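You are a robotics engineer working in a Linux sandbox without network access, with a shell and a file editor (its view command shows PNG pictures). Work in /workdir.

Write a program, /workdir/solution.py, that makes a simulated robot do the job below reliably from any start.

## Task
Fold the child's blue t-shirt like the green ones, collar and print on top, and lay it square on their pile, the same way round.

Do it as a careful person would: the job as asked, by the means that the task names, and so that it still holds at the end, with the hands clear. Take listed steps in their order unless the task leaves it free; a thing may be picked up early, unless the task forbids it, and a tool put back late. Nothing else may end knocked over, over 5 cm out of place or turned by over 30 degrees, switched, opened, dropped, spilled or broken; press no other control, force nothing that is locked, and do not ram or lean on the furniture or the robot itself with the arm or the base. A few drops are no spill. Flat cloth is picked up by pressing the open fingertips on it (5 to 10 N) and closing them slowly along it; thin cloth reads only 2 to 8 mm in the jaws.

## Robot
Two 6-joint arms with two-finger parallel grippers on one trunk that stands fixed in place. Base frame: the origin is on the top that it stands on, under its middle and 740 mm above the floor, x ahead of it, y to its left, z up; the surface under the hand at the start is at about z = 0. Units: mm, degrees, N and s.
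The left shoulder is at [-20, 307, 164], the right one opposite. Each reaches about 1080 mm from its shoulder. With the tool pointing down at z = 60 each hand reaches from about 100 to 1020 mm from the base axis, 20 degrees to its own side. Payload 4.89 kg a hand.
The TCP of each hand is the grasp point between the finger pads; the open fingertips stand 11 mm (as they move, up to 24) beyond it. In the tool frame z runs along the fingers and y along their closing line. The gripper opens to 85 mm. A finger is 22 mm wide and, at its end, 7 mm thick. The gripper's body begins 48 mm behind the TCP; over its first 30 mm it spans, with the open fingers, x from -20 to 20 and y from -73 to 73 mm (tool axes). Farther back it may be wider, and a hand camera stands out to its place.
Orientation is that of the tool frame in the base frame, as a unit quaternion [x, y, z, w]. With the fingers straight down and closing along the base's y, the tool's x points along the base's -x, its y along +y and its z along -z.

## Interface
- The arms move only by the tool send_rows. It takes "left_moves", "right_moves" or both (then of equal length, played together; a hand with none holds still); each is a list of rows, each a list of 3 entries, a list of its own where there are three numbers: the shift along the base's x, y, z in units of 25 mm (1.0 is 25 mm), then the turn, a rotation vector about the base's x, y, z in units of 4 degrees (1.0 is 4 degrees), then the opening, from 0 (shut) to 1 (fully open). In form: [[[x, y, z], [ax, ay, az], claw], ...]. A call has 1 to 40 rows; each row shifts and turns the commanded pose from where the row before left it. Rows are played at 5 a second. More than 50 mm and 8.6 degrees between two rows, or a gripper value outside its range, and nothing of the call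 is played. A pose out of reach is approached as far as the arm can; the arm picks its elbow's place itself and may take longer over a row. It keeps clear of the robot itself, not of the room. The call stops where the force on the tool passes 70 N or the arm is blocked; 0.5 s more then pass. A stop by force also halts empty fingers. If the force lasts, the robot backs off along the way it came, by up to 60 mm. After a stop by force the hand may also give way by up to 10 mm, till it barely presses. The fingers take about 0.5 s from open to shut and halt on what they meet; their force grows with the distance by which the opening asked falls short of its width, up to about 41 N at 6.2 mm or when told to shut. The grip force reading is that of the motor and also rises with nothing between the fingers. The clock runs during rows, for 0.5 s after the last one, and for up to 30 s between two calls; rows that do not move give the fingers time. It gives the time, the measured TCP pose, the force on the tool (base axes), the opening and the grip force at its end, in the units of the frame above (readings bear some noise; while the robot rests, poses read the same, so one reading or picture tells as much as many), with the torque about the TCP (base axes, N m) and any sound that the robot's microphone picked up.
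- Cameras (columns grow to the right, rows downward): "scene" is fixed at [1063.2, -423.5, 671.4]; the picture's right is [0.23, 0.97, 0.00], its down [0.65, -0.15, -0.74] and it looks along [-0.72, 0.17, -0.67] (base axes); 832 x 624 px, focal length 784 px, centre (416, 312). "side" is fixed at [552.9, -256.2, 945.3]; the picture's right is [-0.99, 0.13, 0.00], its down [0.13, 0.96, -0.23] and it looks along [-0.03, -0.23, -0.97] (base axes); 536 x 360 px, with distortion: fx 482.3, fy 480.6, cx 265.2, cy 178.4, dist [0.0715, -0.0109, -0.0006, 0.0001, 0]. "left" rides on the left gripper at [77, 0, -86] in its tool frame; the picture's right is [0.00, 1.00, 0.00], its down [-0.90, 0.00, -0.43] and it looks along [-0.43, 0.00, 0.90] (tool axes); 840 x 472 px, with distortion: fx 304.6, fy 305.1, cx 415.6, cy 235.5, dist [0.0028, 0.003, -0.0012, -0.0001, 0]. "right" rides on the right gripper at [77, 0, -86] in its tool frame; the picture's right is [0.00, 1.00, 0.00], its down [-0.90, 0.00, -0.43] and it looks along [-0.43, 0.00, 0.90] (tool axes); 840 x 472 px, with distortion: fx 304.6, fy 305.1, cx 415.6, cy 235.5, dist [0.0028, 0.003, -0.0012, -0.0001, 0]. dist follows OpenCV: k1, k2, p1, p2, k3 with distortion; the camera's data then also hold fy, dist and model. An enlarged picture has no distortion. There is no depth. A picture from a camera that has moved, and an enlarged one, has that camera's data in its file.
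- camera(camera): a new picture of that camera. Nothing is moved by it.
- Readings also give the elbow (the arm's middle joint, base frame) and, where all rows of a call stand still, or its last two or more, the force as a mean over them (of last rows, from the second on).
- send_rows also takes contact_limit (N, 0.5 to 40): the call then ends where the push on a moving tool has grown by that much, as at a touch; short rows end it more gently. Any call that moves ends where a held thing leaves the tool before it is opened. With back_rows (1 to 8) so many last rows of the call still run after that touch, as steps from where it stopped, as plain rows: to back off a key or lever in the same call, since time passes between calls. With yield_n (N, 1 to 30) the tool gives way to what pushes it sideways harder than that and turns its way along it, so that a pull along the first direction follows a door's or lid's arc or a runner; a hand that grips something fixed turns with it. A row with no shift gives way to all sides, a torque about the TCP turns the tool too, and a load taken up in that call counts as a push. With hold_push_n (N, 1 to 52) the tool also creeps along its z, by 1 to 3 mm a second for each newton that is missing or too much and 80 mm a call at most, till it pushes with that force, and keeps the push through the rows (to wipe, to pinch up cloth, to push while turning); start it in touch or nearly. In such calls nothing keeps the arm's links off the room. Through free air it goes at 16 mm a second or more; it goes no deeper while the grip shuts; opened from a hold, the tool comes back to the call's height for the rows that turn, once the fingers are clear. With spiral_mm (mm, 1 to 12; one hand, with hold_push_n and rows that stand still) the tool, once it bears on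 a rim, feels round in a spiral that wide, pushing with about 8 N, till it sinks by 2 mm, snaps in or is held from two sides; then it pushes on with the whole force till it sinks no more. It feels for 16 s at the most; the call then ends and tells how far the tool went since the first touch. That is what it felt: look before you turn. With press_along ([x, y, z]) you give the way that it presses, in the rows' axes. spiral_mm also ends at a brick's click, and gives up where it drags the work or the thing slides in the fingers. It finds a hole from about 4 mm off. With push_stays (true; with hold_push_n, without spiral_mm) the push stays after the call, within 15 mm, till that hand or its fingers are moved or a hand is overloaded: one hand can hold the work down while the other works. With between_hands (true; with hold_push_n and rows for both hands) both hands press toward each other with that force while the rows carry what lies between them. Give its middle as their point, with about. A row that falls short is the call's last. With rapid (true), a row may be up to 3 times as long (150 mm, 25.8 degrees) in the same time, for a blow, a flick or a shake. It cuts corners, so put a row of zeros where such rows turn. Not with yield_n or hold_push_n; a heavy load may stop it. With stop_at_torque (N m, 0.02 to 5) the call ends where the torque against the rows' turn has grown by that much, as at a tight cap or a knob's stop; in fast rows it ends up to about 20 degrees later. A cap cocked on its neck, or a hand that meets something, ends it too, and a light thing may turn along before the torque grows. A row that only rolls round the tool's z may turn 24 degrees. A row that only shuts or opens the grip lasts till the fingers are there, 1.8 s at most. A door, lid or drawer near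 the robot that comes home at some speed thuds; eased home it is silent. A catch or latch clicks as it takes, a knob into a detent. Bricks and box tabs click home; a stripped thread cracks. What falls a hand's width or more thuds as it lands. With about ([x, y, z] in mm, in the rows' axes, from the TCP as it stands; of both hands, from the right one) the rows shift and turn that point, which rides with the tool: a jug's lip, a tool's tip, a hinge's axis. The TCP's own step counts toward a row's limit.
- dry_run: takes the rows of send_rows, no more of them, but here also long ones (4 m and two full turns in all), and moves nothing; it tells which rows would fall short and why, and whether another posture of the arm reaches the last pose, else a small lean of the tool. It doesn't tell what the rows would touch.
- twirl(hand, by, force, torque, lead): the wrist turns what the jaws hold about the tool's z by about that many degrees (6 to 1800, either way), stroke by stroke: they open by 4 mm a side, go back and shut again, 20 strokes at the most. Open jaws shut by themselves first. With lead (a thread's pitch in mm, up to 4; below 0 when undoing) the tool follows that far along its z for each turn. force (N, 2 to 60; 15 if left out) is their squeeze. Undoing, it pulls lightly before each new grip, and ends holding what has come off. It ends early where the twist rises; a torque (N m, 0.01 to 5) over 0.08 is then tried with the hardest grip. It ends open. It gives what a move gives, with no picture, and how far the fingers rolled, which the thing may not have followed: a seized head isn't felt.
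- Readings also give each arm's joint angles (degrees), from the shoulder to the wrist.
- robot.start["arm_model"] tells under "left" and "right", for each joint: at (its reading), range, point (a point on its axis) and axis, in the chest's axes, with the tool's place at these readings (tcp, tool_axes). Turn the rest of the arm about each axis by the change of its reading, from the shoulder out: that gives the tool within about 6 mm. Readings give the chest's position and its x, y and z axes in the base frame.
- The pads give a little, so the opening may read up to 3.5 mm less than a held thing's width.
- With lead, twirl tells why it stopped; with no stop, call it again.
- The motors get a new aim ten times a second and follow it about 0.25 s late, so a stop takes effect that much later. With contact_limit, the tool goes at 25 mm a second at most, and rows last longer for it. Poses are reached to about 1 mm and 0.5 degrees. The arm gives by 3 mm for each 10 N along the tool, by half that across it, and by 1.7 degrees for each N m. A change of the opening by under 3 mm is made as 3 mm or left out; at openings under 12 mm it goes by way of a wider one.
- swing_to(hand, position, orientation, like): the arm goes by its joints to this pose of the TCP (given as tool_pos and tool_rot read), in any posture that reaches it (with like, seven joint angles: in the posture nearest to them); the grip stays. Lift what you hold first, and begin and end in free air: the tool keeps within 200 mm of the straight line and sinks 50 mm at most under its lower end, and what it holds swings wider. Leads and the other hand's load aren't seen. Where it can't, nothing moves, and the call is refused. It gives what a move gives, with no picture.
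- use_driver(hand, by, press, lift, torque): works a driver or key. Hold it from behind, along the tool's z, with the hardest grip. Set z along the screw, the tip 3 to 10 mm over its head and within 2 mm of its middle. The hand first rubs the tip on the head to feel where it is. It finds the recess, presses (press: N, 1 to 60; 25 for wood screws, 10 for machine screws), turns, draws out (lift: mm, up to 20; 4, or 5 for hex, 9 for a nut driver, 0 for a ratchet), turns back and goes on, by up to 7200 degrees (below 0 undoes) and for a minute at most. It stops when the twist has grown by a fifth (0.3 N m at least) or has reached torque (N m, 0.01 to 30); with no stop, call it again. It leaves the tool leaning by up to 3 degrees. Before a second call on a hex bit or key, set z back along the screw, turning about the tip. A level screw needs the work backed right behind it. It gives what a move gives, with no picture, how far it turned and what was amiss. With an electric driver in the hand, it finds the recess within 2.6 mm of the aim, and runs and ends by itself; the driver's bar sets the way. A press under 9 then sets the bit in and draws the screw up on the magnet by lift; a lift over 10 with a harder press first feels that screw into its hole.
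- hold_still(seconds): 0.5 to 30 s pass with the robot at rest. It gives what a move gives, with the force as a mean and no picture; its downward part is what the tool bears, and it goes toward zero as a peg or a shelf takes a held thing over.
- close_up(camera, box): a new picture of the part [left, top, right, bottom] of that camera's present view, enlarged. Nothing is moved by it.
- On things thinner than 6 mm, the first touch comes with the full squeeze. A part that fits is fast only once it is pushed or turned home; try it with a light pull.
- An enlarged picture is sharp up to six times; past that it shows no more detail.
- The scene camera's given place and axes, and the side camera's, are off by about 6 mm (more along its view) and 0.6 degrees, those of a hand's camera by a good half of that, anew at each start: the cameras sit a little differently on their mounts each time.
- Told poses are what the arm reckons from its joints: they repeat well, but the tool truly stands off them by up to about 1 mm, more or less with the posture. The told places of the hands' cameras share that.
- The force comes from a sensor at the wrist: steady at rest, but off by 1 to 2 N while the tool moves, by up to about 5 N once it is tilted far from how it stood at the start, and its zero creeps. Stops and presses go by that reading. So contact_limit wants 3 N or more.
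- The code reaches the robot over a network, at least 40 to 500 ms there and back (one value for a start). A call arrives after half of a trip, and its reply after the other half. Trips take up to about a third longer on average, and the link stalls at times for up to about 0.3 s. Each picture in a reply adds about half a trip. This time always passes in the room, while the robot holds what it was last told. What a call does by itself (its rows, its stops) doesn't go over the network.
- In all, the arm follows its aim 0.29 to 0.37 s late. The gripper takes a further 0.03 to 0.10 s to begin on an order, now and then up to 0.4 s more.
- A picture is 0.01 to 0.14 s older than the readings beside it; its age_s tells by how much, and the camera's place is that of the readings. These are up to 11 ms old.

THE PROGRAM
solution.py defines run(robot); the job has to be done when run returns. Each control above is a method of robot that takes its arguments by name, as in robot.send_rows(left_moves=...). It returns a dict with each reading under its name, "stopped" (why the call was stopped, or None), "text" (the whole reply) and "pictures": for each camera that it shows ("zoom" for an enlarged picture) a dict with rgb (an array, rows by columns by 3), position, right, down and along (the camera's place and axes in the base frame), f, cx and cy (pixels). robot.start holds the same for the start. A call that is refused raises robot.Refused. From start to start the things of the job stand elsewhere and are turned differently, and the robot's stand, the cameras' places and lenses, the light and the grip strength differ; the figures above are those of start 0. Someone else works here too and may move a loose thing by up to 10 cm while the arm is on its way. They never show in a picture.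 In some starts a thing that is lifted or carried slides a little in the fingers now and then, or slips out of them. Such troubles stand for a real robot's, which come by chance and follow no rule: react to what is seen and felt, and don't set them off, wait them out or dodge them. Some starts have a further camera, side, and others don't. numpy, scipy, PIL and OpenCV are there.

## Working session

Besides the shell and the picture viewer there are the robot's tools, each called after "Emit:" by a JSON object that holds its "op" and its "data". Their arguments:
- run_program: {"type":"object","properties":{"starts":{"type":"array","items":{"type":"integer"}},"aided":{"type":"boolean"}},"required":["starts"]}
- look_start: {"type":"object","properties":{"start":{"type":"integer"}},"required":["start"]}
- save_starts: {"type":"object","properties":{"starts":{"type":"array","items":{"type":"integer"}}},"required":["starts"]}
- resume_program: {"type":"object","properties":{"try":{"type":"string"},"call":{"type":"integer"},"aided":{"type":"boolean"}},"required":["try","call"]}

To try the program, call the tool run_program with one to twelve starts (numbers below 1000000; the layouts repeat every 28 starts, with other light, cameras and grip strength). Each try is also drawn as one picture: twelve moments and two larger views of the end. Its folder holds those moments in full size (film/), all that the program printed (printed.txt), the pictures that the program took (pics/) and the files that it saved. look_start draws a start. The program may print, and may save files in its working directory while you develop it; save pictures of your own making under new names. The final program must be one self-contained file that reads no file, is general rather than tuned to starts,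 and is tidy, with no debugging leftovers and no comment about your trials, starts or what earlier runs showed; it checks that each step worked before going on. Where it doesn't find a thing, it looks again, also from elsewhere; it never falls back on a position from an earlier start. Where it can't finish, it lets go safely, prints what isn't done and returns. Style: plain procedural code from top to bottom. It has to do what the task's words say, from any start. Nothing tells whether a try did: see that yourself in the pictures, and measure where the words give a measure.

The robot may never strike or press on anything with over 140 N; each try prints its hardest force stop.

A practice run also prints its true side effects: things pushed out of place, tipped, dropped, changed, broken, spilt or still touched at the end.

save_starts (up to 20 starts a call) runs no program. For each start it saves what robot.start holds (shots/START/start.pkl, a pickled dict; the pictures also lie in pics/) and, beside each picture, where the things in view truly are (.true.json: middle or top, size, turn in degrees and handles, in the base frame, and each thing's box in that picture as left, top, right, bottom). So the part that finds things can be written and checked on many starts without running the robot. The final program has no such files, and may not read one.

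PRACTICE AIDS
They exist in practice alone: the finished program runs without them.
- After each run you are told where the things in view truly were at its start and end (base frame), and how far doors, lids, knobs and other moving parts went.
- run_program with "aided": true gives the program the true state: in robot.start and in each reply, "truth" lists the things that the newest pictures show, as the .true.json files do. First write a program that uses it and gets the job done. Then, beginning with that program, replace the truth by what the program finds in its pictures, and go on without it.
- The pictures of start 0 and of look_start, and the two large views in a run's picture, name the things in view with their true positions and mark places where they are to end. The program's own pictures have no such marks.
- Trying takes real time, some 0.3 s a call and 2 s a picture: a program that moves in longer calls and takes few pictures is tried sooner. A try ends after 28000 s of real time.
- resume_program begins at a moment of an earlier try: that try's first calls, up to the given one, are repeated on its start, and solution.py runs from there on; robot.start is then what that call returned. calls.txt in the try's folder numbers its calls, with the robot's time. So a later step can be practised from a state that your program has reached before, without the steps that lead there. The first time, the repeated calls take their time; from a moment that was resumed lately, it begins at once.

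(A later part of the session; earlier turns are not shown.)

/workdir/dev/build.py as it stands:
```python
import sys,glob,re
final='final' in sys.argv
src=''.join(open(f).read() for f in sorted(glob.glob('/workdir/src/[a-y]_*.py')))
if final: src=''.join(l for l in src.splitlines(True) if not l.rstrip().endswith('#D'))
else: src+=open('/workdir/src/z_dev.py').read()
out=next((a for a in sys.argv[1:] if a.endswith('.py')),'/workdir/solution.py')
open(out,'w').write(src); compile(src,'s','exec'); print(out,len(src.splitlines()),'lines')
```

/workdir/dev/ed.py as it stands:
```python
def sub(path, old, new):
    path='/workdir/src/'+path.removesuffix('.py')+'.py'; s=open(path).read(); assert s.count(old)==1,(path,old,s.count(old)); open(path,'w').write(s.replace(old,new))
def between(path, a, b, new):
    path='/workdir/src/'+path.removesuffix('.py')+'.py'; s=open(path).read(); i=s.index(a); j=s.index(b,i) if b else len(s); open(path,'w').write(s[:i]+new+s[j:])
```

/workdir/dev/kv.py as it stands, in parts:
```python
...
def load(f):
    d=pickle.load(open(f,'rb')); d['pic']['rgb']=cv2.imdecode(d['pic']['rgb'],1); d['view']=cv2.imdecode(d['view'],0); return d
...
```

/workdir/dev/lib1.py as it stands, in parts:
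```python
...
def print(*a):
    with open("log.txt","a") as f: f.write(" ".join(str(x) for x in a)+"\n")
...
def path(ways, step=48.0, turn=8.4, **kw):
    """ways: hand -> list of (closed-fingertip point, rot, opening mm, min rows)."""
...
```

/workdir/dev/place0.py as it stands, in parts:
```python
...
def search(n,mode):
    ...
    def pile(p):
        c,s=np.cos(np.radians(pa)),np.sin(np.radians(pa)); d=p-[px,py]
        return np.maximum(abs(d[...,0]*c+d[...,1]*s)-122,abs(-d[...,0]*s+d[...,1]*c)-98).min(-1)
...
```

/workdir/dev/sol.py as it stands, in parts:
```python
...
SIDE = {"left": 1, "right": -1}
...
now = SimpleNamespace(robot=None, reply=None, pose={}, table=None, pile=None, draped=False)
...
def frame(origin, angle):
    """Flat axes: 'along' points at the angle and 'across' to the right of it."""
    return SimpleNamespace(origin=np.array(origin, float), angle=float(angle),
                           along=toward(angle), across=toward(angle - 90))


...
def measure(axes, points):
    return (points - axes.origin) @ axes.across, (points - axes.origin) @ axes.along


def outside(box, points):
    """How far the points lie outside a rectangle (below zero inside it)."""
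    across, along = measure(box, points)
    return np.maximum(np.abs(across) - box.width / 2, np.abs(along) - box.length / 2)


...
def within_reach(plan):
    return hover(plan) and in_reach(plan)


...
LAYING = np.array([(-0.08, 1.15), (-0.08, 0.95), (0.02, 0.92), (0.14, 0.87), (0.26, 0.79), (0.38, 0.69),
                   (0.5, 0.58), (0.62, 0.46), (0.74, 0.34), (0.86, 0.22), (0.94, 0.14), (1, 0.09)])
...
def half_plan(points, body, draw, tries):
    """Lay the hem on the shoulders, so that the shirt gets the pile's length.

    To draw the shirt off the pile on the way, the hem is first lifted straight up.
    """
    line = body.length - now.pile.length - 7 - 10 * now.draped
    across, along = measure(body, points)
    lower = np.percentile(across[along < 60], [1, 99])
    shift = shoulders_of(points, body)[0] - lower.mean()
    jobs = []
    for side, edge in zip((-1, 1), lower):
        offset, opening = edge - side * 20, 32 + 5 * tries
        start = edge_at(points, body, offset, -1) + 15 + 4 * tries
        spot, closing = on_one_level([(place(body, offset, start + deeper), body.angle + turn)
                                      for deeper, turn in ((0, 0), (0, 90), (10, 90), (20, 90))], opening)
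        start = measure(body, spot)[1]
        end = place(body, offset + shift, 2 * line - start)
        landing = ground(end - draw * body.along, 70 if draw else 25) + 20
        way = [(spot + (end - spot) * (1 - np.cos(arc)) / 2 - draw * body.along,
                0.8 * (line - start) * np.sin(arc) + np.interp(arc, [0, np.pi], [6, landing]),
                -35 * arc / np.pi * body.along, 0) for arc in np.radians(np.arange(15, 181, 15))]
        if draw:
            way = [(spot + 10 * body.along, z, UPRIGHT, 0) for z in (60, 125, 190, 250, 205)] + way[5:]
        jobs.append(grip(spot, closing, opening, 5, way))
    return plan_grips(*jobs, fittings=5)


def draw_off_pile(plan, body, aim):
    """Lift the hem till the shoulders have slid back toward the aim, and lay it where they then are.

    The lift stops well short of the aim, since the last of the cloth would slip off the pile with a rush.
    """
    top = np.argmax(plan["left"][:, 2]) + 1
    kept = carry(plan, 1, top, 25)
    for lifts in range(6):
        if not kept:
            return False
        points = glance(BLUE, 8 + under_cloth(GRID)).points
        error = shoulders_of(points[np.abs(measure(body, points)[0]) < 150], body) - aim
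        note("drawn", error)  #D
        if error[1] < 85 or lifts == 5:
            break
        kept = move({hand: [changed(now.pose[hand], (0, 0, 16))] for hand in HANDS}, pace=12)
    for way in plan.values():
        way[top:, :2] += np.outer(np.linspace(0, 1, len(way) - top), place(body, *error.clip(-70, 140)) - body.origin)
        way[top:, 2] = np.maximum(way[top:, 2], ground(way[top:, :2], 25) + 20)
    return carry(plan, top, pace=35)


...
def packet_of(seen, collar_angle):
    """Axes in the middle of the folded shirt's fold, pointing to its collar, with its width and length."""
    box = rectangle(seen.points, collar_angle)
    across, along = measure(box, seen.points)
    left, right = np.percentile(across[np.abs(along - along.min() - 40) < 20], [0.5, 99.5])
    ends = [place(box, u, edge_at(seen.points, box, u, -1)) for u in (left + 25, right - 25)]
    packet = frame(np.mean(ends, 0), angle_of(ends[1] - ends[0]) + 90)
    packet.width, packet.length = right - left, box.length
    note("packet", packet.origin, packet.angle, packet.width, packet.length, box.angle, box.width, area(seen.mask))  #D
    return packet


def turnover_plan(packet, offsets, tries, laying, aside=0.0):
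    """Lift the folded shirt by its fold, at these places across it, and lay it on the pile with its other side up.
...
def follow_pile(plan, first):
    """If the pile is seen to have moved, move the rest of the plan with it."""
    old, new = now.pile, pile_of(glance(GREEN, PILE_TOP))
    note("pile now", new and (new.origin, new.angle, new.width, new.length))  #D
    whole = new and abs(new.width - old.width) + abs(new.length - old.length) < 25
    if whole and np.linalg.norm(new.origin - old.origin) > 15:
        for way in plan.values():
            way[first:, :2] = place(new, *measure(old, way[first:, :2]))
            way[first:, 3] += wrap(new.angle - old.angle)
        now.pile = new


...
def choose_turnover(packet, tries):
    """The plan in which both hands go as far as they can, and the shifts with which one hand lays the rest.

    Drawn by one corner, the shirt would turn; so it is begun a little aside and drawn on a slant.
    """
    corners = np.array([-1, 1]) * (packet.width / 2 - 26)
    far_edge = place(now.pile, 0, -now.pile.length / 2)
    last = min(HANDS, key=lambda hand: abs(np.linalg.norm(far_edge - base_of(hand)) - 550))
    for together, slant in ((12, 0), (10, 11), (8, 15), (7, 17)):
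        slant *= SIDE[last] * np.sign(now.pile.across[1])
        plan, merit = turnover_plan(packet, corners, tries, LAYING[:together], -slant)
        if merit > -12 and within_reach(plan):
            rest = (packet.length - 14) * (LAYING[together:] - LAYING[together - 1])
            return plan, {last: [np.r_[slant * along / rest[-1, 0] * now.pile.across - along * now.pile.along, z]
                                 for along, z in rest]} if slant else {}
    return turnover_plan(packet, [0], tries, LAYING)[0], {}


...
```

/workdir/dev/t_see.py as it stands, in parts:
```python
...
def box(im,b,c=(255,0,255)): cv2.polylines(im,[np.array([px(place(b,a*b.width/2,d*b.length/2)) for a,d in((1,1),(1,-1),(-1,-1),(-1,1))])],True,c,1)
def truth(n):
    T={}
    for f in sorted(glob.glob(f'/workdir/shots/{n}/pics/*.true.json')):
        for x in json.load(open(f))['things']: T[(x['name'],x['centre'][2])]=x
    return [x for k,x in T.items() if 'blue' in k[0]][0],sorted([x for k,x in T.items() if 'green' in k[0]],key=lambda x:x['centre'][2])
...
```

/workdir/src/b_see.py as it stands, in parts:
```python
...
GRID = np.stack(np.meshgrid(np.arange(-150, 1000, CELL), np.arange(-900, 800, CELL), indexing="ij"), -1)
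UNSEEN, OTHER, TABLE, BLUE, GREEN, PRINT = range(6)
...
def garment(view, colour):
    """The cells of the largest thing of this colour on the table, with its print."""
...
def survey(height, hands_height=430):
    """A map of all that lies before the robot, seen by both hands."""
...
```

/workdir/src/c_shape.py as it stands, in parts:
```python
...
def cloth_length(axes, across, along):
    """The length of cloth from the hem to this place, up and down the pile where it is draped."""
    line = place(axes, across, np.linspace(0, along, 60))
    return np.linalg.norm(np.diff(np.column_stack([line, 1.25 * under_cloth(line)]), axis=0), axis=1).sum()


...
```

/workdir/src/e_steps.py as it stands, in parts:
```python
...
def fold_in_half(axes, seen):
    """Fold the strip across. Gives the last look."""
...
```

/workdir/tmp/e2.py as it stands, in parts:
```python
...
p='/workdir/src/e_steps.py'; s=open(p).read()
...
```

View /workdir/tmp/m.jpg

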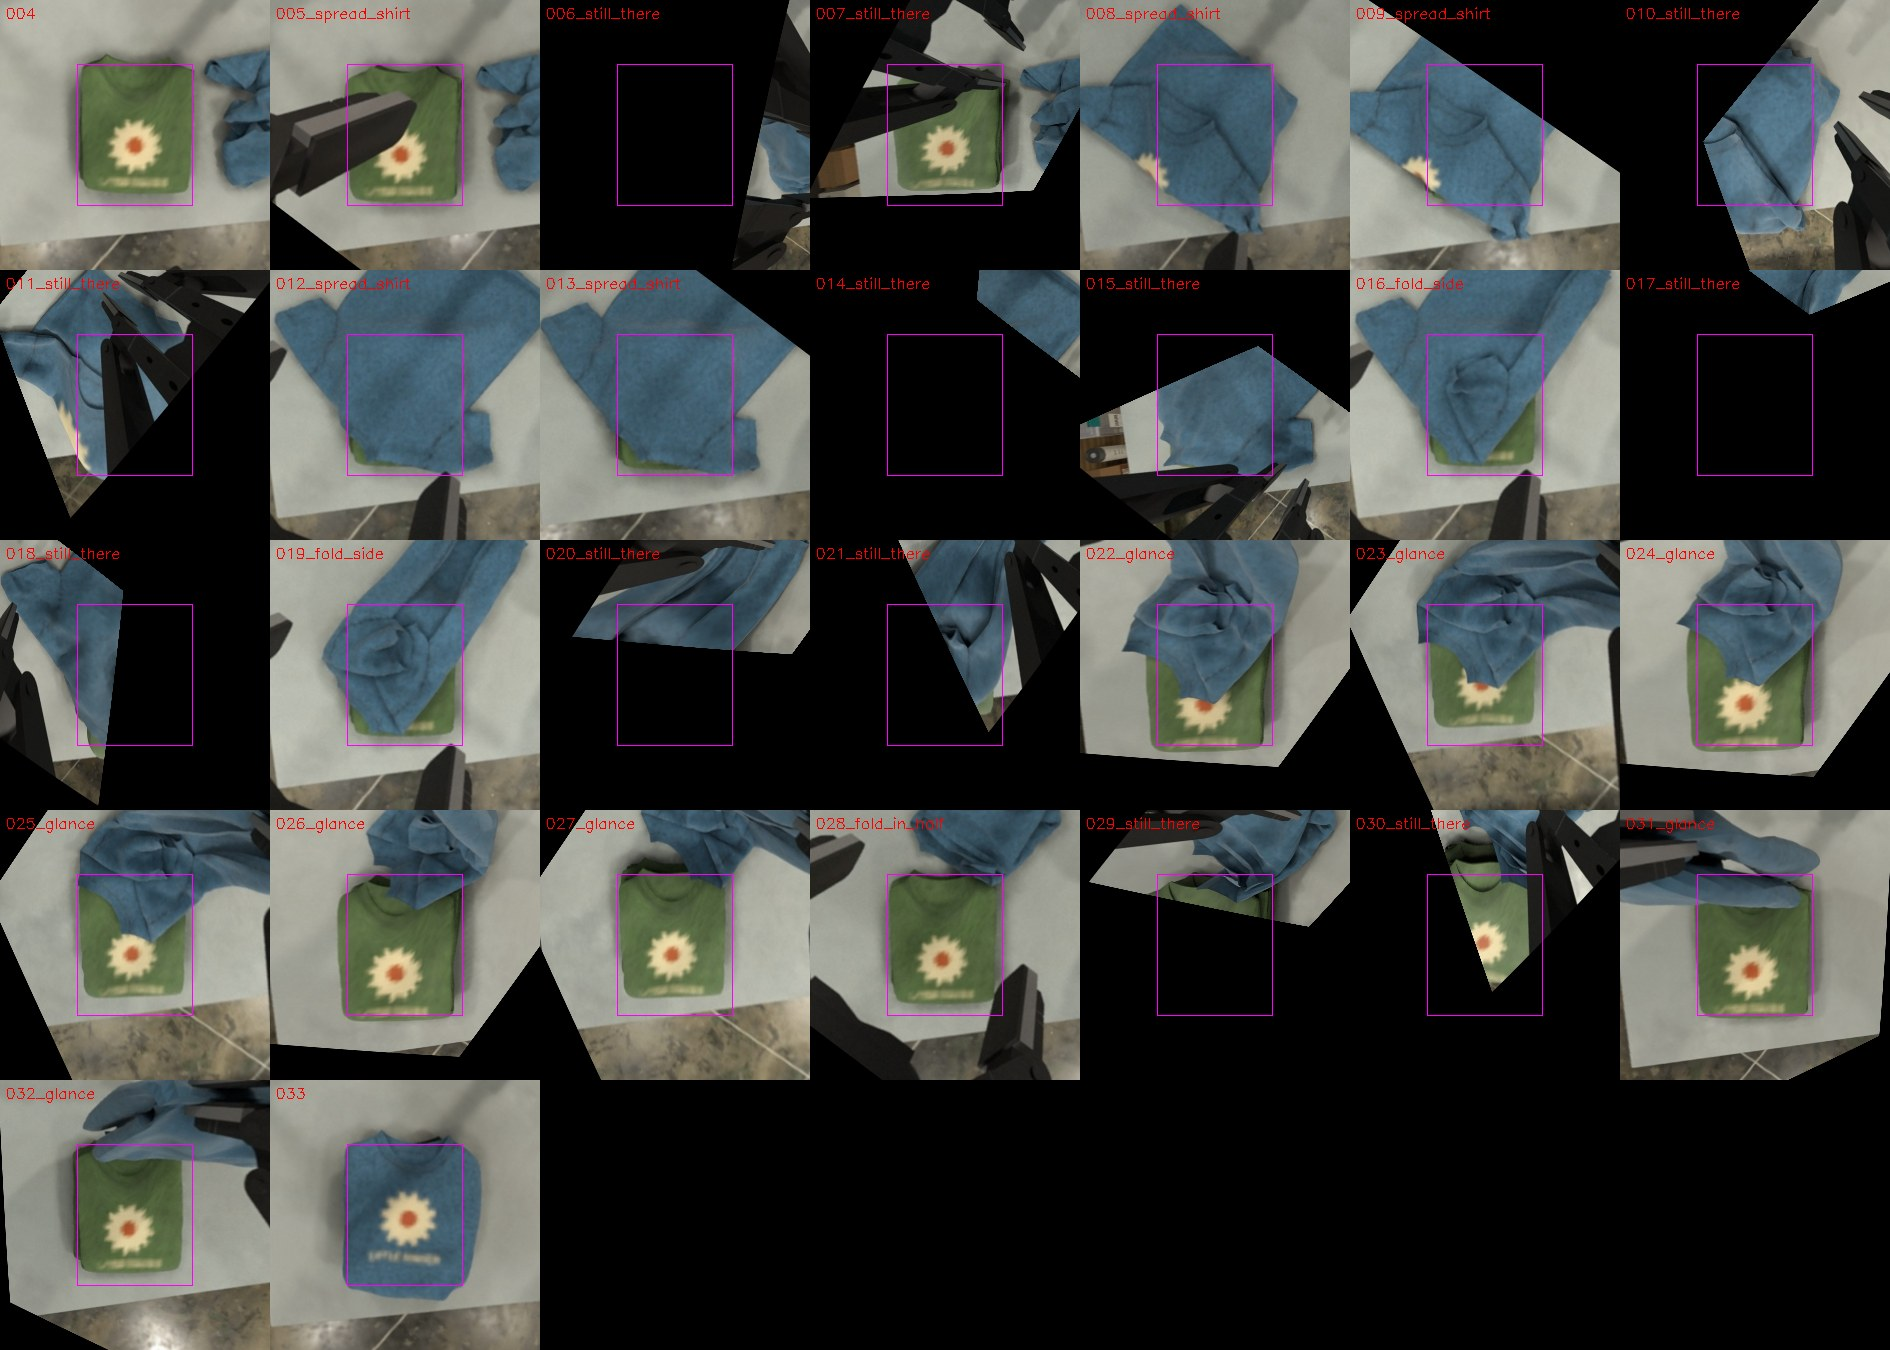

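```bash
cd /workdir; export OMP_NUM_THREADS=1 OPENBLAS_NUM_THREADS=1; cat > /tmp/c.py <<'E'
import sys; sys.path.insert(0,'/workdir/dev')
from kv import *
for d in sorted(glob.glob('/workdir/runs/034_start*')):
    for f in sorted(glob.glob(d+'/k_*survey.pkl'))[:2]:
        k=load(f); p=k['pic']; print(d[-4:],k['hand'],p['rgb'].shape[:2],{a:(np.round(b,3).tolist() if not isinstance(b,str) else b) for a,b in p.items() if a not in('rgb','position','right','down','along')})
for f in sorted(glob.glob('/workdir/runs/034_start1225/k_*.pkl'))[4:]:
    k=load(f); print(f.split('k_')[1],k['hand'],np.round(k['pic']['position']),np.round(k['pic']['along'],2),k['pic'].get('age_s'))
E
python /tmp/c.py; grep -E "^pile" runs/034_start1225/log.txt
```

```text
1163 left (472, 840) {'f': 304.6, 'cx': 415.6, 'cy': 235.5, 'fy': 305.1, 'dist': [0.003, 0.003, -0.001, -0.0, 0.0], 'model': 'radial', 'age_s': 0.111}
1163 right (472, 840) {'f': 304.6, 'cx': 415.6, 'cy': 235.5, 'fy': 305.1, 'dist': [0.003, 0.003, -0.001, -0.0, 0.0], 'model': 'radial', 'age_s': 0.134}
1170 left (472, 840) {'f': 304.6, 'cx': 415.6, 'cy': 235.5, 'fy': 305.1, 'dist': [0.003, 0.003, -0.001, -0.0, 0.0], 'model': 'radial', 'age_s': 0.027}
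1170 right (472, 840) {'f': 304.6, 'cx': 415.6, 'cy': 235.5, 'fy': 305.1, 'dist': [0.003, 0.003, -0.001, -0.0, 0.0], 'model': 'radial', 'age_s': 0.026}
1174 left (472, 840) {'f': 304.6, 'cx': 415.6, 'cy': 235.5, 'fy': 305.1, 'dist': [0.003, 0.003, -0.001, -0.0, 0.0], 'model': 'radial', 'age_s': 0.039}
1174 right (472, 840) {'f': 304.6, 'cx': 415.6, 'cy': 235.5, 'fy': 305.1, 'dist': [0.003, 0.003, -0.001, -0.0, 0.0], 'model': 'radial', 'age_s': 0.035}
1175 left (472, 840) {'f': 304.6, 'cx': 415.6, 'cy': 235.5, 'fy': 305.1, 'dist': [0.003, 0.003, -0.001, -0.0, 0.0], 'model': 'radial', 'age_s': 0.042}
1175 right (472, 840) {'f': 304.6, 'cx': 415.6, 'cy': 235.5, 'fy': 305.1, 'dist': [0.003, 0.003, -0.001, -0.0, 0.0], 'model': 'radial', 'age_s': 0.045}
1182 left (472, 840) {'f': 304.6, 'cx': 415.6, 'cy': 235.5, 'fy': 305.1, 'dist': [0.003, 0.003, -0.001, -0.0, 0.0], 'model': 'radial', 'age_s': 0.119}
1182 right (472, 840) {'f': 304.6, 'cx': 415.6, 'cy': 235.5, 'fy': 305.1, 'dist': [0.003, 0.003, -0.001, -0.0, 0.0], 'model': 'radial', 'age_s': 0.1}
1188 left (472, 840) {'f': 304.6, 'cx': 415.6, 'cy': 235.5, 'fy': 305.1, 'dist': [0.003, 0.003, -0.001, -0.0, 0.0], 'model': 'radial', 'age_s': 0.12}
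1188 right (472, 840) {'f': 304.6, 'cx': 415.6, 'cy': 235.5, 'fy': 305.1, 'dist': [0.003, 0.003, -0.001, -0.0, 0.0], 'model': 'radial', 'age_s': 0.104}
1197 left (472, 840) {'f': 304.6, 'cx': 415.6, 'cy': 235.5, 'fy': 305.1, 'dist': [0.003, 0.003, -0.001, -0.0, 0.0], 'model': 'radial', 'age_s': 0.088}
1197 right (472, 840) {'f': 304.6, 'cx': 415.6, 'cy': 235.5, 'fy': 305.1, 'dist': [0.003, 0.003, -0.001, -0.0, 0.0], 'model': 'radial', 'age_s': 0.088}
1204 left (472, 840) {'f': 304.6, 'cx': 415.6, 'cy': 235.5, 'fy': 305.1, 'dist': [0.003, 0.003, -0.001, -0.0, 0.0], 'model': 'radial', 'age_s': 0.032}
1204 right (472, 840) {'f': 304.6, 'cx': 415.6, 'cy': 235.5, 'fy': 305.1, 'dist': [0.003, 0.003, -0.001, -0.0, 0.0], 'model': 'radial', 'age_s': 0.037}
1206 left (472, 840) {'f': 304.6, 'cx': 415.6, 'cy': 235.5, 'fy': 305.1, 'dist': [0.003, 0.003, -0.001, -0.0, 0.0], 'model': 'radial', 'age_s': 0.034}
1206 right (472, 840) {'f': 304.6, 'cx': 415.6, 'cy': 235.5, 'fy': 305.1, 'dist': [0.003, 0.003, -0.001, -0.0, 0.0], 'model': 'radial', 'age_s': 0.023}
1225 left (472, 840) {'f': 304.6, 'cx': 415.6, 'cy': 235.5, 'fy': 305.1, 'dist': [0.003, 0.003, -0.001, -0.0, 0.0], 'model': 'radial', 'age_s': 0.02}
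1225 right (472, 840) {'f': 304.6, 'cx': 415.6, 'cy': 235.5, 'fy': 305.1, 'dist': [0.003, 0.003, -0.001, -0.0, 0.0], 'model': 'radial', 'age_s': 0.029}
1234 left (472, 840) {'f': 304.6, 'cx': 415.6, 'cy': 235.5, 'fy': 305.1, 'dist': [0.003, 0.003, -0.001, -0.0, 0.0], 'model': 'radial', 'age_s': 0.088}
1234 right (472, 840) {'f': 304.6, 'cx': 415.6, 'cy': 235.5, 'fy': 305.1, 'dist': [0.003, 0.003, -0.001, -0.0, 0.0], 'model': 'radial', 'age_s': 0.094}
1246 left (472, 840) {'f': 304.6, 'cx': 415.6, 'cy': 235.5, 'fy': 305.1, 'dist': [0.003, 0.003, -0.001, -0.0, 0.0], 'model': 'radial', 'age_s': 0.126}
1246 right (472, 840) {'f': 304.6, 'cx': 415.6, 'cy': 235.5, 'fy': 305.1, 'dist': [0.003, 0.003, -0.001, -0.0, 0.0], 'model': 'radial', 'age_s': 0.12}
004_loo left [439.  23. 513.] [ 0. -0. -1.] 0.034
005_spread_shirt.pkl left [255. 211. 512.] [ 0. -0. -1.] 0.022
006_still_there.pkl left [252. 370. 200.] [ 0.12 -0.27 -0.95] 0.036
007_still_there.pkl right [230. 152. 187.] [ 0.06 -0.43 -0.9 ] 0.018
008_spread_shirt.pkl right [430. -15. 512.] [ 0.01  0.   -1.  ] 0.039
009_spread_shirt.pkl right [567. -28. 505.] [ 0.19  0.1  -0.98] 0.043
010_still_there.pkl left [277.  20. 212.] [ 0.02  0.43 -0.9 ] 0.023
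011_still_there.pkl right [ 268. -203.  183.] [ 0.02  0.43 -0.9 ] 0.049
012_spread_shirt.pkl right [371. -15. 512.] [ 0.01  0.   -1.  ] 0.027
013_spread_shirt.pkl right [521. -15. 511.] [ 0.07 -0.   -1.  ] 0.038
014_still_there.pkl left [205. 136. 184.] [-0.43  0.   -0.9 ] 0.023
015_still_there.pkl right [316. 205. 195.] [ 0.42  0.01 -0.91] 0.023
016_fold_side.pkl right [370.  -6. 510.] [ 0.01 -0.   -1.  ] 0.025
017_still_there.pkl right [ 204. -137.  181.] [-0.43 -0.   -0.9 ] 0.049
018_still_there.pkl left [ 334. -219.  182.] [ 0.43 -0.01 -0.9 ] 0.042
019_fold_side.pkl right [369.  -4. 512.] [ 0.  0. -1.] 0.039
020_still_there.pkl left [100. 132. 184.] [ 0.02 -0.42 -0.91] 0.018
021_still_there.pkl right [ 109. -145.  184.] [-0.02  0.43 -0.9 ] 0.044
022_glance.pkl left [111. 134. 360.] [ 0.01 -0.43 -0.9 ] 0.04
023_glance.pkl right [ 118. -146.  359.] [-0.02  0.43 -0.9 ] 0.046
024_glance.pkl left [112. 134. 376.] [ 0.01 -0.43 -0.9 ] 0.034
025_glance.pkl right [ 118. -146.  375.] [-0.02  0.43 -0.9 ] 0.05
026_glance.pkl left [111. 134. 393.] [ 0.01 -0.43 -0.9 ] 0.041
027_glance.pkl right [ 118. -146.  391.] [-0.02  0.43 -0.9 ] 0.037
028_fold_in_half.pkl right [272. -13. 510.] [ 0.01  0.   -1.  ] 0.018
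029_still_there.pkl left [122. 125. 188.] [-0.04 -0.43 -0.9 ] 0.038
030_still_there.pkl right [  97. -160.  187.] [ 0.03  0.43 -0.9 ] 0.04
031_glance.pkl left [230.  84. 403.] [ 0.1  -0.46 -0.88] 0.036
032_glance.pkl right [ 401. -144.  402.] [-0.41  0.23 -0.88] 0.046
033_loo left [458.  46. 513.] [ 0.   -0.01 -1.  ] 0.024
pile (404 36) -143 194 234
pile now ((418 45) -141 201 219)
```

```bash
cd /workdir; export OMP_NUM_THREADS=1 OPENBLAS_NUM_THREADS=1; cat > /tmp/c.py <<'E'
import sys; sys.path.insert(0,'/workdir/dev')
from kv import *
import re
E=[]
for d in sorted(glob.glob('/workdir/runs/03[1234]_start*')):
    s=int(d.split('start')[1]); b,g=truth(s%28)
    if not g: continue
    fs=sorted(glob.glob(d+'/k_*.pkl')); P=next(k for k in map(load,fs[4:]) if k['pile'] is not None)['pile']
    top=max(g,key=lambda x:x['centre'][2]); low=min(g,key=lambda x:x['centre'][2])
    t=frame(top['centre'][:2],P.angle); e=measure(t,P.origin); l=measure(t,np.array(low['centre'][:2]))
    a=(P.angle-top['yaw']+45)%90-45
    E.append([*e,a,P.width,P.length,*l]); print(s,'L%d'%(s%28),np.round(E[-1]),end='\n' if len(E)%2==0 else '   ')
E=np.array(E); print(); print(E.mean(0).round(1),E.std(0).round(1)); print(top)
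E
python /tmp/c.py
```

```text
1096 L4 [ -5.   0.   1. 186. 224.  -1.  10.]   1097 L5 [  2.  -3.  -1. 189. 226.  -5.  11.]
1100 L8 [ -4.   1.   0. 187. 226.  -2.  10.]   1101 L9 [ -3.  -2.  -1. 187. 226.  -7.   6.]
1102 L10 [ -3.  -3.  -0. 187. 225.  -5.  11.]   1105 L13 [ -4.  -6.   1. 187. 226.  -4.  11.]
1107 L15 [ -0.  -3.  -0. 191. 231.  -2.   8.]   1108 L16 [ -2.  -3.  -1. 192. 230.  -3.  10.]
1109 L17 [ -3.   2.   0. 188. 224. -10.  13.]   1110 L18 [ -1.  -6.  -1. 192. 230. -11.  12.]
1112 L20 [ -1.  -1.  -1. 189. 226.  -7.  13.]   1120 L0 [ -1.  -4.   0. 190. 228.  -6.  11.]
1121 L1 [  2.   4.  -0. 188. 227.  -7.   6.]   1123 L3 [ -4.   4.   0. 194. 234.  -9.  13.]
1127 L7 [  3.   1.   0. 188. 227.  -3.  10.]   1131 L11 [ -2.  -4.   0. 188. 227.  -7.  11.]
1134 L14 [ -4.  -1.  -1. 190. 226.  -5.  12.]   1135 L15 [  1.  -8.  -0. 188. 225.  -2.   8.]
1139 L19 [ -6.  -1.  -1. 187. 224.  -4.  10.]   1143 L23 [ -1.  -4.  -1. 188. 225.  -8.  12.]
1144 L24 [ -5.  -1.   0. 188. 226.  -2.   9.]   1145 L25 [  2.  -1.  -1. 187. 224.  -3.  10.]
1148 L0 [ -6.  -2.   0. 190. 229.  -6.  11.]   1154 L6 [ -1.   2.  -0. 190. 228.   1.  10.]
1155 L7 [ -4.  -3.  -0. 187. 226.  -3.  10.]   1160 L12 [  0.  -5.  -0. 188. 225.  -3.   9.]
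1162 L14 [  2.  -2.   0. 186. 224.  -5.  12.]   1169 L21 [ -5.   2.   1. 187. 225.   3.  10.]
1176 L0 [  1.  -2.  -0. 188. 227.  -6.  11.]   1183 L7 [  2.  -2.   1. 188. 226.  -2.  10.]
1190 L14 [ -3.  -5.   1. 187. 225.  -5.  12.]   1218 L14 [ -3.  -0.  -1. 187. 224.  -5.  11.]
1163 L15 [  3.   2.  -0. 188. 226.  -2.   8.]   1170 L22 [ -2.   2.   0. 186. 223.  -4.  11.]
1174 L26 [ -2.  -2.  -0. 187. 226. -10.  12.]   1175 L27 [ -6.  -4.  -1. 188. 226.  -2.   9.]
1182 L6 [ -1.  -0.  -0. 188. 226.   1.  10.]   1188 L12 [ -4.  -1.  -1. 191. 229.  -3.   9.]
1197 L21 [ -1.  -1.   0. 188. 226.   3.  10.]   1204 L0 [ -6.  -6.   0. 191. 228.  -6.  11.]
1225 L21 [  6.  -3.  -0. 194. 234.   3.  10.]   1246 L14 [  1.  -2.   1. 188. 226.  -5.  12.]

[-1.600e+00 -1.600e+00 -2.000e-01  1.886e+02  2.265e+02 -3.900e+00
  1.030e+01] [2.8 2.6 0.6 1.9 2.4 3.3 1.6]
{'name': 'folded green t-shirt', 'centre': [415.0, -653.0, 31.0], 'size': [189.0, 229.0, 21.0], 'yaw': 48.0, 'tilt': 0, 'foot_top_z': [21.0, 42.0], 'box': [128, 309, 235, 363]}
```

```bash
cd /workdir; export OMP_NUM_THREADS=1 OPENBLAS_NUM_THREADS=1; python dev/len.py 032 033 034 | grep drawn > /tmp/len.txt; cat > /tmp/c.py <<'E'
import sys; sys.path.insert(0,'/workdir/dev')
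from kv import *
import re
num=lambda l:[float(x) for x in re.findall(r'-?\d+\.?\d*',l)]
for row in open('/tmp/len.txt'):
    run,s=row.split()[:2]; d=f'/workdir/runs/{run}_start{s}'
    v=[num(l) for l in open(d+'/log.txt') if l.startswith('packet')][-1]
    k=load(sorted(glob.glob(d+'/k_*fold_in_half.pkl'))[-1]); now.pile=k['pile']; now.draped=True; now.table=k['table']
    p=frame(v[:2],v[2]); P=GRID[garment(k['view'],BLUE)]
    print(s,row.split()[2],re.search(r'drawn \S+',row).group(),'pk',v[4],'cloth',[int(cloth_length(p,u,v[4])) for u in (-50,0,50)],'overlap %d'%-outside(now.pile,P).min(),re.search(r' len \S+',row).group())
E
python /tmp/c.py
```

```text
1135 L15 drawn 36 pk 206.0 cloth [207, 220, 221] overlap 93  len 211
1143 L23 drawn 5 pk 214.0 cloth [221, 229, 228] overlap 26  len 207
1145 L25 drawn -13 pk 207.0 cloth [214, 221, 222] overlap 13  len 207
1154 L6 drawn -67 pk 212.0 cloth [219, 226, 228] overlap 10  len 207
1160 L12 drawn -60 pk 214.0 cloth [230, 227, 219] overlap 11  len 217
1169 L21 drawn -58 pk 198.0 cloth [212, 207, 198] overlap 12  len 195
1163 L15 drawn 71 pk 207.0 cloth [225, 225, 222] overlap 93  len 226
1170 L22 drawn 17 pk 224.0 cloth [224, 224, 230] overlap -28  len 233
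1175 L27 drawn 80 pk 206.0 cloth [215, 223, 223] overlap 79  len 231
1182 L6 drawn 83 pk 206.0 cloth [217, 216, 223] overlap 94  len 233
1188 L12 drawn 82 pk 208.0 cloth [224, 225, 225] overlap 95  len 239
1197 L21 drawn 66 pk 219.0 cloth [232, 234, 234] overlap 90  len 242
1225 L21 drawn 8 pk 225.0 cloth [240, 240, 233] overlap 17  len 242
```

```bash
cd /workdir; cp -r src src_034; cat > /tmp/e.py <<'E'
import sys; sys.path.insert(0,'/workdir/dev')
from ed import *
sub('e_steps','''now.pile.length - 7 - 10 * now.draped''','''now.pile.length - 7''')
sub('e_steps','''    packet.width, packet.length = right - left, box.length
''','''    packet.width, packet.length = right - left, cloth_length(packet, 0, box.length)
''')
sub('e_steps','''np.linalg.norm(new.origin - old.origin) > 15''','''np.linalg.norm(new.origin - old.origin) > 28''')
sub('e_steps','''if error[1] < 85 or''','''if error[1] < 95 or''')
between('e_steps','''    for together, slant in ((12, 0)''','''    return turnover_plan(packet, [0]''','''    for together, aside in ((12, 0), (10, 10), (8, 18), (7, 27)):
        aside *= -SIDE[last] * np.sign(now.pile.across[1])
        plan, merit = turnover_plan(packet, corners, tries, LAYING[:together], aside)
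        if merit > -12 and within_reach(plan):
            rest = (packet.length - 14) * (LAYING[together:] - LAYING[together - 1])
            shifts = [np.r_[-0.7 * aside * along / rest[-1, 0] * now.pile.across - along * now.pile.along, z]
                      for along, z in rest]
            return plan, {last: shifts} if shifts else {}
''')
E
python /tmp/e.py; python dev/build.py /workdir/dev/sol.py; python dev/build.py; export OMP_NUM_THREADS=1 OPENBLAS_NUM_THREADS=1; cd dev; (timeout 400 python mock2.py 14 -v > /tmp/m1.txt 2>&1 &  timeout 400 python mock2.py 21 2 -v > /tmp/m2.txt 2>&1; wait); grep -E "^[0-9]|rest|Not|Error|Trace" /tmp/m1.txt /tmp/m2.txt | cut -c1-330; for s in 1261 1264 1268 1270 1273 1276 1277 1265 1269 1278 1280 1274; do echo -n "$s:$((s%28)) "; done
```

```text
/workdir/dev/sol.py 1349 lines
/workdir/solution.py 1349 lines
/tmp/m1.txt:  rest ((right 5))
/tmp/m1.txt:14 st 7 site ((274 212) -75 0 175) T156 cpu114 pics26 op [5, 14, 20, 16, 16, 17, 44, 99] tr [-1, 12, 41, 32, 17, 17, 99, 44] plans [14, 14, 14, 8, -292, -187, -25, 2] hands [2, 2, 2, 2] op1 [('l', 21, 10), ('r', 2, 10)]
/tmp/m2.txt:  rest ()
/tmp/m2.txt:21 st 6 site ((100 -25) 0.0 1 160) T143 cpu12 pics28 op [19, 11, 13, 13, 13, 15, 99, 99] tr [67, 73, 37, 37, 14, 14, 15, 99] plans [0, 0, 14, 14, 13, 14, 14] hands [2, 2, 2, 2] op1 [('l', 4, 10), ('r', 0, 10)]
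/tmp/m2.txt:  rest ()
/tmp/m2.txt:2 st 6 site ((207 264) -60 0 175) T217 cpu27 pics26 op [25, 19, 14, 14, 15, 12, 99, 99] tr [25, 48, 64, 35, 31, 15, 13, 99] plans [15, 14, 13, 9, -5, 7] hands [2, 2, 2, 2] op1 [('l', 0, 10), ('r', 0, 10)]
1261:1 1264:4 1268:8 1270:10 1273:13 1276:16 1277:17 1265:5 1269:9 1278:18 1280:20 1274:14 
```

```bash
cd /workdir; ls; wc -l solution.py src/*.py; ls runs | tail -5
```

```text
dev
exp
pics
runs
shots
solution.py
src
src_014
src_015
src_019
src_023
src_031
src_032
src_033
src_034
start0
tmp
  1349 solution.py
   336 src/a_arm.py
   231 src/b_see.py
   138 src/c_shape.py
   210 src/d_hold.py
   402 src/e_steps.py
    32 src/z_dev.py
  2698 total
034_start1204
034_start1206
034_start1225
034_start1234
034_start1246
```

Emit:
{"op": "run_program", "data": {"starts": [1261,1264,1268,1270,1273,1276,1277,1265,1269,1278,1280,1274]}}

```text
start 1261: the program ran to its end; ended at 298 s after 117 calls; force stops 0; side effects: child tee is still touched; picture: runs/035_start1261/film.png
truly, at the start (base frame, mm): blue t-shirt middle [541.0, -264.0, 21.0], its own corners (two of the hem, then the upper outer ends) [[501.0, -276.0, 3.0], [501.0, -301.0, 2.0], [597.0, -342.0, 1.0], [406.0, -237.0, 2.0]], the middle of its top edge [517.0, -220.0, 1.0], 29% lying open; folded green t-shirt middle [302.0, -490.0, 31.0], turned 20.0 degrees; folded green t-shirt middle [293.0, -487.0, 10.0], turned 17.0 degrees
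truly, at the end (base frame, mm): blue t-shirt middle [288.0, -497.0, 55.0], its own corners (two of the hem, then the upper outer ends) [[189.0, -455.0, 44.0], [316.0, -428.0, 52.0], [239.0, -465.0, 66.0], [299.0, -452.0, 60.0]], the middle of its top edge [248.0, -385.0, 38.0], 29% lying open; folded green t-shirt middle [302.0, -490.0, 31.0], turned 20.0 degrees; folded green t-shirt middle [293.0, -487.0, 10.0], turned 17.0 degrees

start 1264: the program ran to its end; ended at 302 s after 102 calls; force stops 0; side effects: none; picture: runs/035_start1264/film.png
truly, at the start (base frame, mm): blue t-shirt middle [651.0, -292.0, 21.0], its own corners (two of the hem, then the upper outer ends) [[611.0, -303.0, 3.0], [609.0, -327.0, 2.0], [703.0, -374.0, 1.0], [518.0, -258.0, 2.0]], the middle of its top edge [630.0, -248.0, 1.0], 29% lying open; folded green t-shirt middle [341.0, -521.0, 31.0], turned 33.0 degrees; folded green t-shirt middle [335.0, -513.0, 10.0], turned 30.0 degrees
truly, at the end (base frame, mm): blue t-shirt middle [337.0, -532.0, 56.0], its own corners (two of the hem, then the upper outer ends) [[237.0, -504.0, 43.0], [335.0, -458.0, 49.0], [270.0, -503.0, 63.0], [323.0, -492.0, 54.0]], the middle of its top edge [269.0, -427.0, 40.0], 30% lying open; folded green t-shirt middle [341.0, -521.0, 31.0], turned 33.0 degrees; folded green t-shirt middle [335.0, -513.0, 10.0], turned 30.0 degrees

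start 1268: the program ran to its end; ended at 251 s after 101 calls; force stops 0; side effects: none; picture: runs/035_start1268/film.png
truly, at the start (base frame, mm): blue t-shirt middle [600.0, -225.0, 21.0], its own corners (two of the hem, then the upper outer ends) [[566.0, -249.0, 3.0], [572.0, -272.0, 2.0], [677.0, -283.0, 1.0], [463.0, -239.0, 2.0]], the middle of its top edge [564.0, -191.0, 1.0], 28% lying open; folded green t-shirt middle [312.0, -482.0, 31.0], turned 43.0 degrees; folded green t-shirt middle [304.0, -476.0, 10.0], turned 40.0 degrees
truly, at the end (base frame, mm): blue t-shirt middle [309.0, -492.0, 55.0], its own corners (two of the hem, then the upper outer ends) [[196.0, -485.0, 46.0], [282.0, -430.0, 49.0], [241.0, -486.0, 66.0], [309.0, -445.0, 62.0]], the middle of its top edge [227.0, -405.0, 42.0], 28% lying open; folded green t-shirt middle [312.0, -482.0, 31.0], turned 43.0 degrees; folded green t-shirt middle [304.0, -476.0, 10.0], turned 40.0 degrees

start 1270: the program ran to its end; ended at 229 s after 98 calls; force stops 0; side effects: none; picture: runs/035_start1270/film.png
truly, at the start (base frame, mm): blue t-shirt middle [567.0, -314.0, 21.0], its own corners (two of the hem, then the upper outer ends) [[540.0, -346.0, 3.0], [552.0, -367.0, 2.0], [656.0, -351.0, 1.0], [438.0, -363.0, 2.0]], the middle of its top edge [524.0, -290.0, 1.0], 28% lying open; folded green t-shirt middle [317.0, -549.0, 31.0], turned 47.0 degrees; folded green t-shirt middle [306.0, -545.0, 10.0], turned 45.0 degrees
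truly, at the end (base frame, mm): blue t-shirt middle [315.0, -562.0, 58.0], its own corners (two of the hem, then the upper outer ends) [[212.0, -567.0, 51.0], [300.0, -480.0, 51.0], [254.0, -569.0, 66.0], [300.0, -510.0, 54.0]], the middle of its top edge [229.0, -478.0, 43.0], 29% lying open; folded green t-shirt middle [317.0, -549.0, 31.0], turned 47.0 degrees; folded green t-shirt middle [306.0, -545.0, 10.0], turned 45.0 degrees

start 1273: the program ran to its end; ended at 287 s after 101 calls; force stops 0; side effects: none; picture: runs/035_start1273/film.png
truly, at the start (base frame, mm): blue t-shirt middle [562.0, -375.0, 21.0], its own corners (two of the hem, then the upper outer ends) [[526.0, -397.0, 3.0], [532.0, -420.0, 2.0], [635.0, -438.0, 1.0], [425.0, -381.0, 2.0]], the middle of its top edge [529.0, -339.0, 1.0], 29% lying open; folded green t-shirt middle [351.0, -552.0, 31.0], turned 47.0 degrees; folded green t-shirt middle [340.0, -548.0, 10.0], turned 45.0 degrees
truly, at the end (base frame, mm): blue t-shirt middle [357.0, -569.0, 57.0], its own corners (two of the hem, then the upper outer ends) [[246.0, -560.0, 46.0], [327.0, -487.0, 48.0], [296.0, -562.0, 64.0], [342.0, -530.0, 55.0]], the middle of its top edge [269.0, -485.0, 43.0], 27% lying open; folded green t-shirt middle [351.0, -552.0, 31.0], turned 47.0 degrees; folded green t-shirt middle [340.0, -548.0, 10.0], turned 45.0 degrees

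start 1276: the program ran to its end; ended at 260 s after 99 calls; force stops 0; side effects: none; picture: runs/035_start1276/film.png
truly, at the start (base frame, mm): blue t-shirt middle [264.0, 314.0, 21.0], its own corners (two of the hem, then the upper outer ends) [[306.0, 313.0, 3.0], [314.0, 336.0, 2.0], [237.0, 406.0, 1.0], [383.0, 244.0, 2.0]], the middle of its top edge [273.0, 265.0, 1.0], 28% lying open; folded green t-shirt middle [517.0, 275.0, 31.0], turned 166.0 degrees; folded green t-shirt middle [517.0, 265.0, 10.0], turned 164.0 degrees
truly, at the end (base frame, mm): blue t-shirt middle [529.0, 290.0, 59.0], its own corners (two of the hem, then the upper outer ends) [[558.0, 199.0, 43.0], [501.0, 222.0, 54.0], [575.0, 235.0, 62.0], [486.0, 267.0, 68.0]], the middle of its top edge [510.0, 172.0, 47.0], 26% lying open; folded green t-shirt middle [518.0, 276.0, 31.0], turned 167.0 degrees; folded green t-shirt middle [517.0, 266.0, 10.0], turned 164.0 degrees

start 1277: the program ran to its end; ended at 272 s after 94 calls; force stops 0; side effects: none; picture: runs/035_start1277/film.png
truly, at the start (base frame, mm): blue t-shirt middle [595.0, -317.0, 21.0], its own corners (two of the hem, then the upper outer ends) [[553.0, -320.0, 3.0], [547.0, -344.0, 2.0], [631.0, -407.0, 1.0], [470.0, -260.0, 2.0]], the middle of its top edge [582.0, -270.0, 1.0], 29% lying open; folded green t-shirt middle [403.0, -508.0, 31.0], turned 59.0 degrees; folded green t-shirt middle [387.0, -510.0, 10.0], turned 57.0 degrees
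truly, at the end (base frame, mm): blue t-shirt middle [414.0, -519.0, 57.0], its own corners (two of the hem, then the upper outer ends) [[316.0, -507.0, 47.0], [362.0, -459.0, 52.0], [380.0, -536.0, 64.0], [418.0, -471.0, 62.0]], the middle of its top edge [318.0, -445.0, 43.0], 26% lying open; folded green t-shirt middle [403.0, -508.0, 31.0], turned 59.0 degrees; folded green t-shirt middle [387.0, -510.0, 10.0], turned 57.0 degrees

start 1265: the program ran to its end; ended at 241 s after 116 calls; force stops 0; side effects: none; picture: runs/035_start1265/film.png
truly, at the start (base frame, mm): blue t-shirt middle [307.0, 239.0, 21.0], its own corners (two of the hem, then the upper outer ends) [[319.0, 199.0, 3.0], [344.0, 199.0, 2.0], [386.0, 295.0, 1.0], [279.0, 104.0, 2.0]], the middle of its top edge [264.0, 215.0, 1.0], 28% lying open; folded green t-shirt middle [454.0, 57.0, 31.0], turned 138.0 degrees; folded green t-shirt middle [450.0, 46.0, 10.0], turned 135.0 degrees
truly, at the end (base frame, mm): blue t-shirt middle [478.0, 62.0, 54.0], its own corners (two of the hem, then the upper outer ends) [[442.0, -39.0, 46.0], [385.0, 9.0, 54.0], [471.0, 7.0, 60.0], [419.0, 67.0, 51.0]], the middle of its top edge [405.0, -2.0, 52.0], 25% lying open

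start 1269: the program ran to its end; ended at 216 s after 105 calls; force stops 0; side effects: none; picture: runs/035_start1269/film.png
truly, at the start (base frame, mm): blue t-shirt middle [281.0, 208.0, 21.0], its own corners (two of the hem, then the upper outer ends) [[310.0, 177.0, 3.0], [332.0, 187.0, 2.0], [330.0, 291.0, 1.0], [314.0, 74.0, 2.0]], the middle of its top edge [252.0, 168.0, 1.0], 28% lying open; folded green t-shirt middle [466.0, -1.0, 31.0], turned 113.0 degrees; folded green t-shirt middle [463.0, -10.0, 10.0], turned 110.0 degrees
truly, at the end (base frame, mm): blue t-shirt middle [483.0, 2.0, 54.0], its own corners (two of the hem, then the upper outer ends) [[392.0, -71.0, 48.0], [374.0, -7.0, 52.0], [474.0, -55.0, 55.0], [430.0, 28.0, 51.0]], the middle of its top edge [383.0, -39.0, 52.0], 27% lying open

start 1278: the program ran to its end; ended at 266 s after 104 calls; force stops 0; side effects: none; picture: runs/035_start1278/film.png
truly, at the start (base frame, mm): blue t-shirt middle [253.0, 250.0, 21.0], its own corners (two of the hem, then the upper outer ends) [[282.0, 220.0, 3.0], [304.0, 230.0, 2.0], [300.0, 335.0, 1.0], [287.0, 117.0, 2.0]], the middle of its top edge [224.0, 210.0, 1.0], 29% lying open; folded green t-shirt middle [510.0, 3.0, 31.0], turned 147.0 degrees; folded green t-shirt middle [512.0, -13.0, 10.0], turned 145.0 degrees
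truly, at the end (base frame, mm): blue t-shirt middle [511.0, 11.0, 55.0], its own corners (two of the hem, then the upper outer ends) [[477.0, -89.0, 47.0], [435.0, -44.0, 55.0], [526.0, -53.0, 63.0], [444.0, -1.0, 58.0]], the middle of its top edge [456.0, -79.0, 46.0], 26% lying open

start 1280: the program ran to its end; ended at 224 s after 103 calls; force stops 0; side effects: none; picture: runs/035_start1280/film.png
truly, at the start (base frame, mm): blue t-shirt middle [258.0, 261.0, 21.0], its own corners (two of the hem, then the upper outer ends) [[279.0, 225.0, 3.0], [303.0, 230.0, 2.0], [322.0, 333.0, 1.0], [262.0, 123.0, 2.0]], the middle of its top edge [221.0, 228.0, 1.0], 28% lying open; folded green t-shirt middle [471.0, -18.0, 31.0], turned 140.0 degrees; folded green t-shirt middle [468.0, -32.0, 10.0], turned 137.0 degrees
truly, at the end (base frame, mm): blue t-shirt middle [482.0, -14.0, 56.0], its own corners (two of the hem, then the upper outer ends) [[481.0, -115.0, 45.0], [419.0, -55.0, 46.0], [465.0, -78.0, 58.0], [415.0, -20.0, 62.0]], the middle of its top edge [405.0, -101.0, 43.0], 28% lying open

start 1274: the program ran to its end; ended at 298 s after 98 calls; force stops 0; side effects: none; picture: runs/035_start1274/film.png
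truly, at the start (base frame, mm): blue t-shirt middle [698.0, -389.0, 21.0], its own corners (two of the hem, then the upper outer ends) [[671.0, -421.0, 3.0], [684.0, -442.0, 2.0], [788.0, -425.0, 1.0], [570.0, -439.0, 2.0]], the middle of its top edge [655.0, -365.0, 1.0], 28% lying open; folded green t-shirt middle [415.0, -653.0, 31.0], turned 48.0 degrees; folded green t-shirt middle [403.0, -649.0, 10.0], turned 46.0 degrees
truly, at the end (base frame, mm): blue t-shirt middle [431.0, -654.0, 57.0], its own corners (two of the hem, then the upper outer ends) [[334.0, -649.0, 44.0], [409.0, -590.0, 49.0], [363.0, -643.0, 58.0], [416.0, -603.0, 63.0]], the middle of its top edge [342.0, -572.0, 43.0], 29% lying open; folded green t-shirt middle [415.0, -653.0, 31.0], turned 48.0 degrees; folded green t-shirt middle [403.0, -649.0, 10.0], turned 46.0 degrees
```

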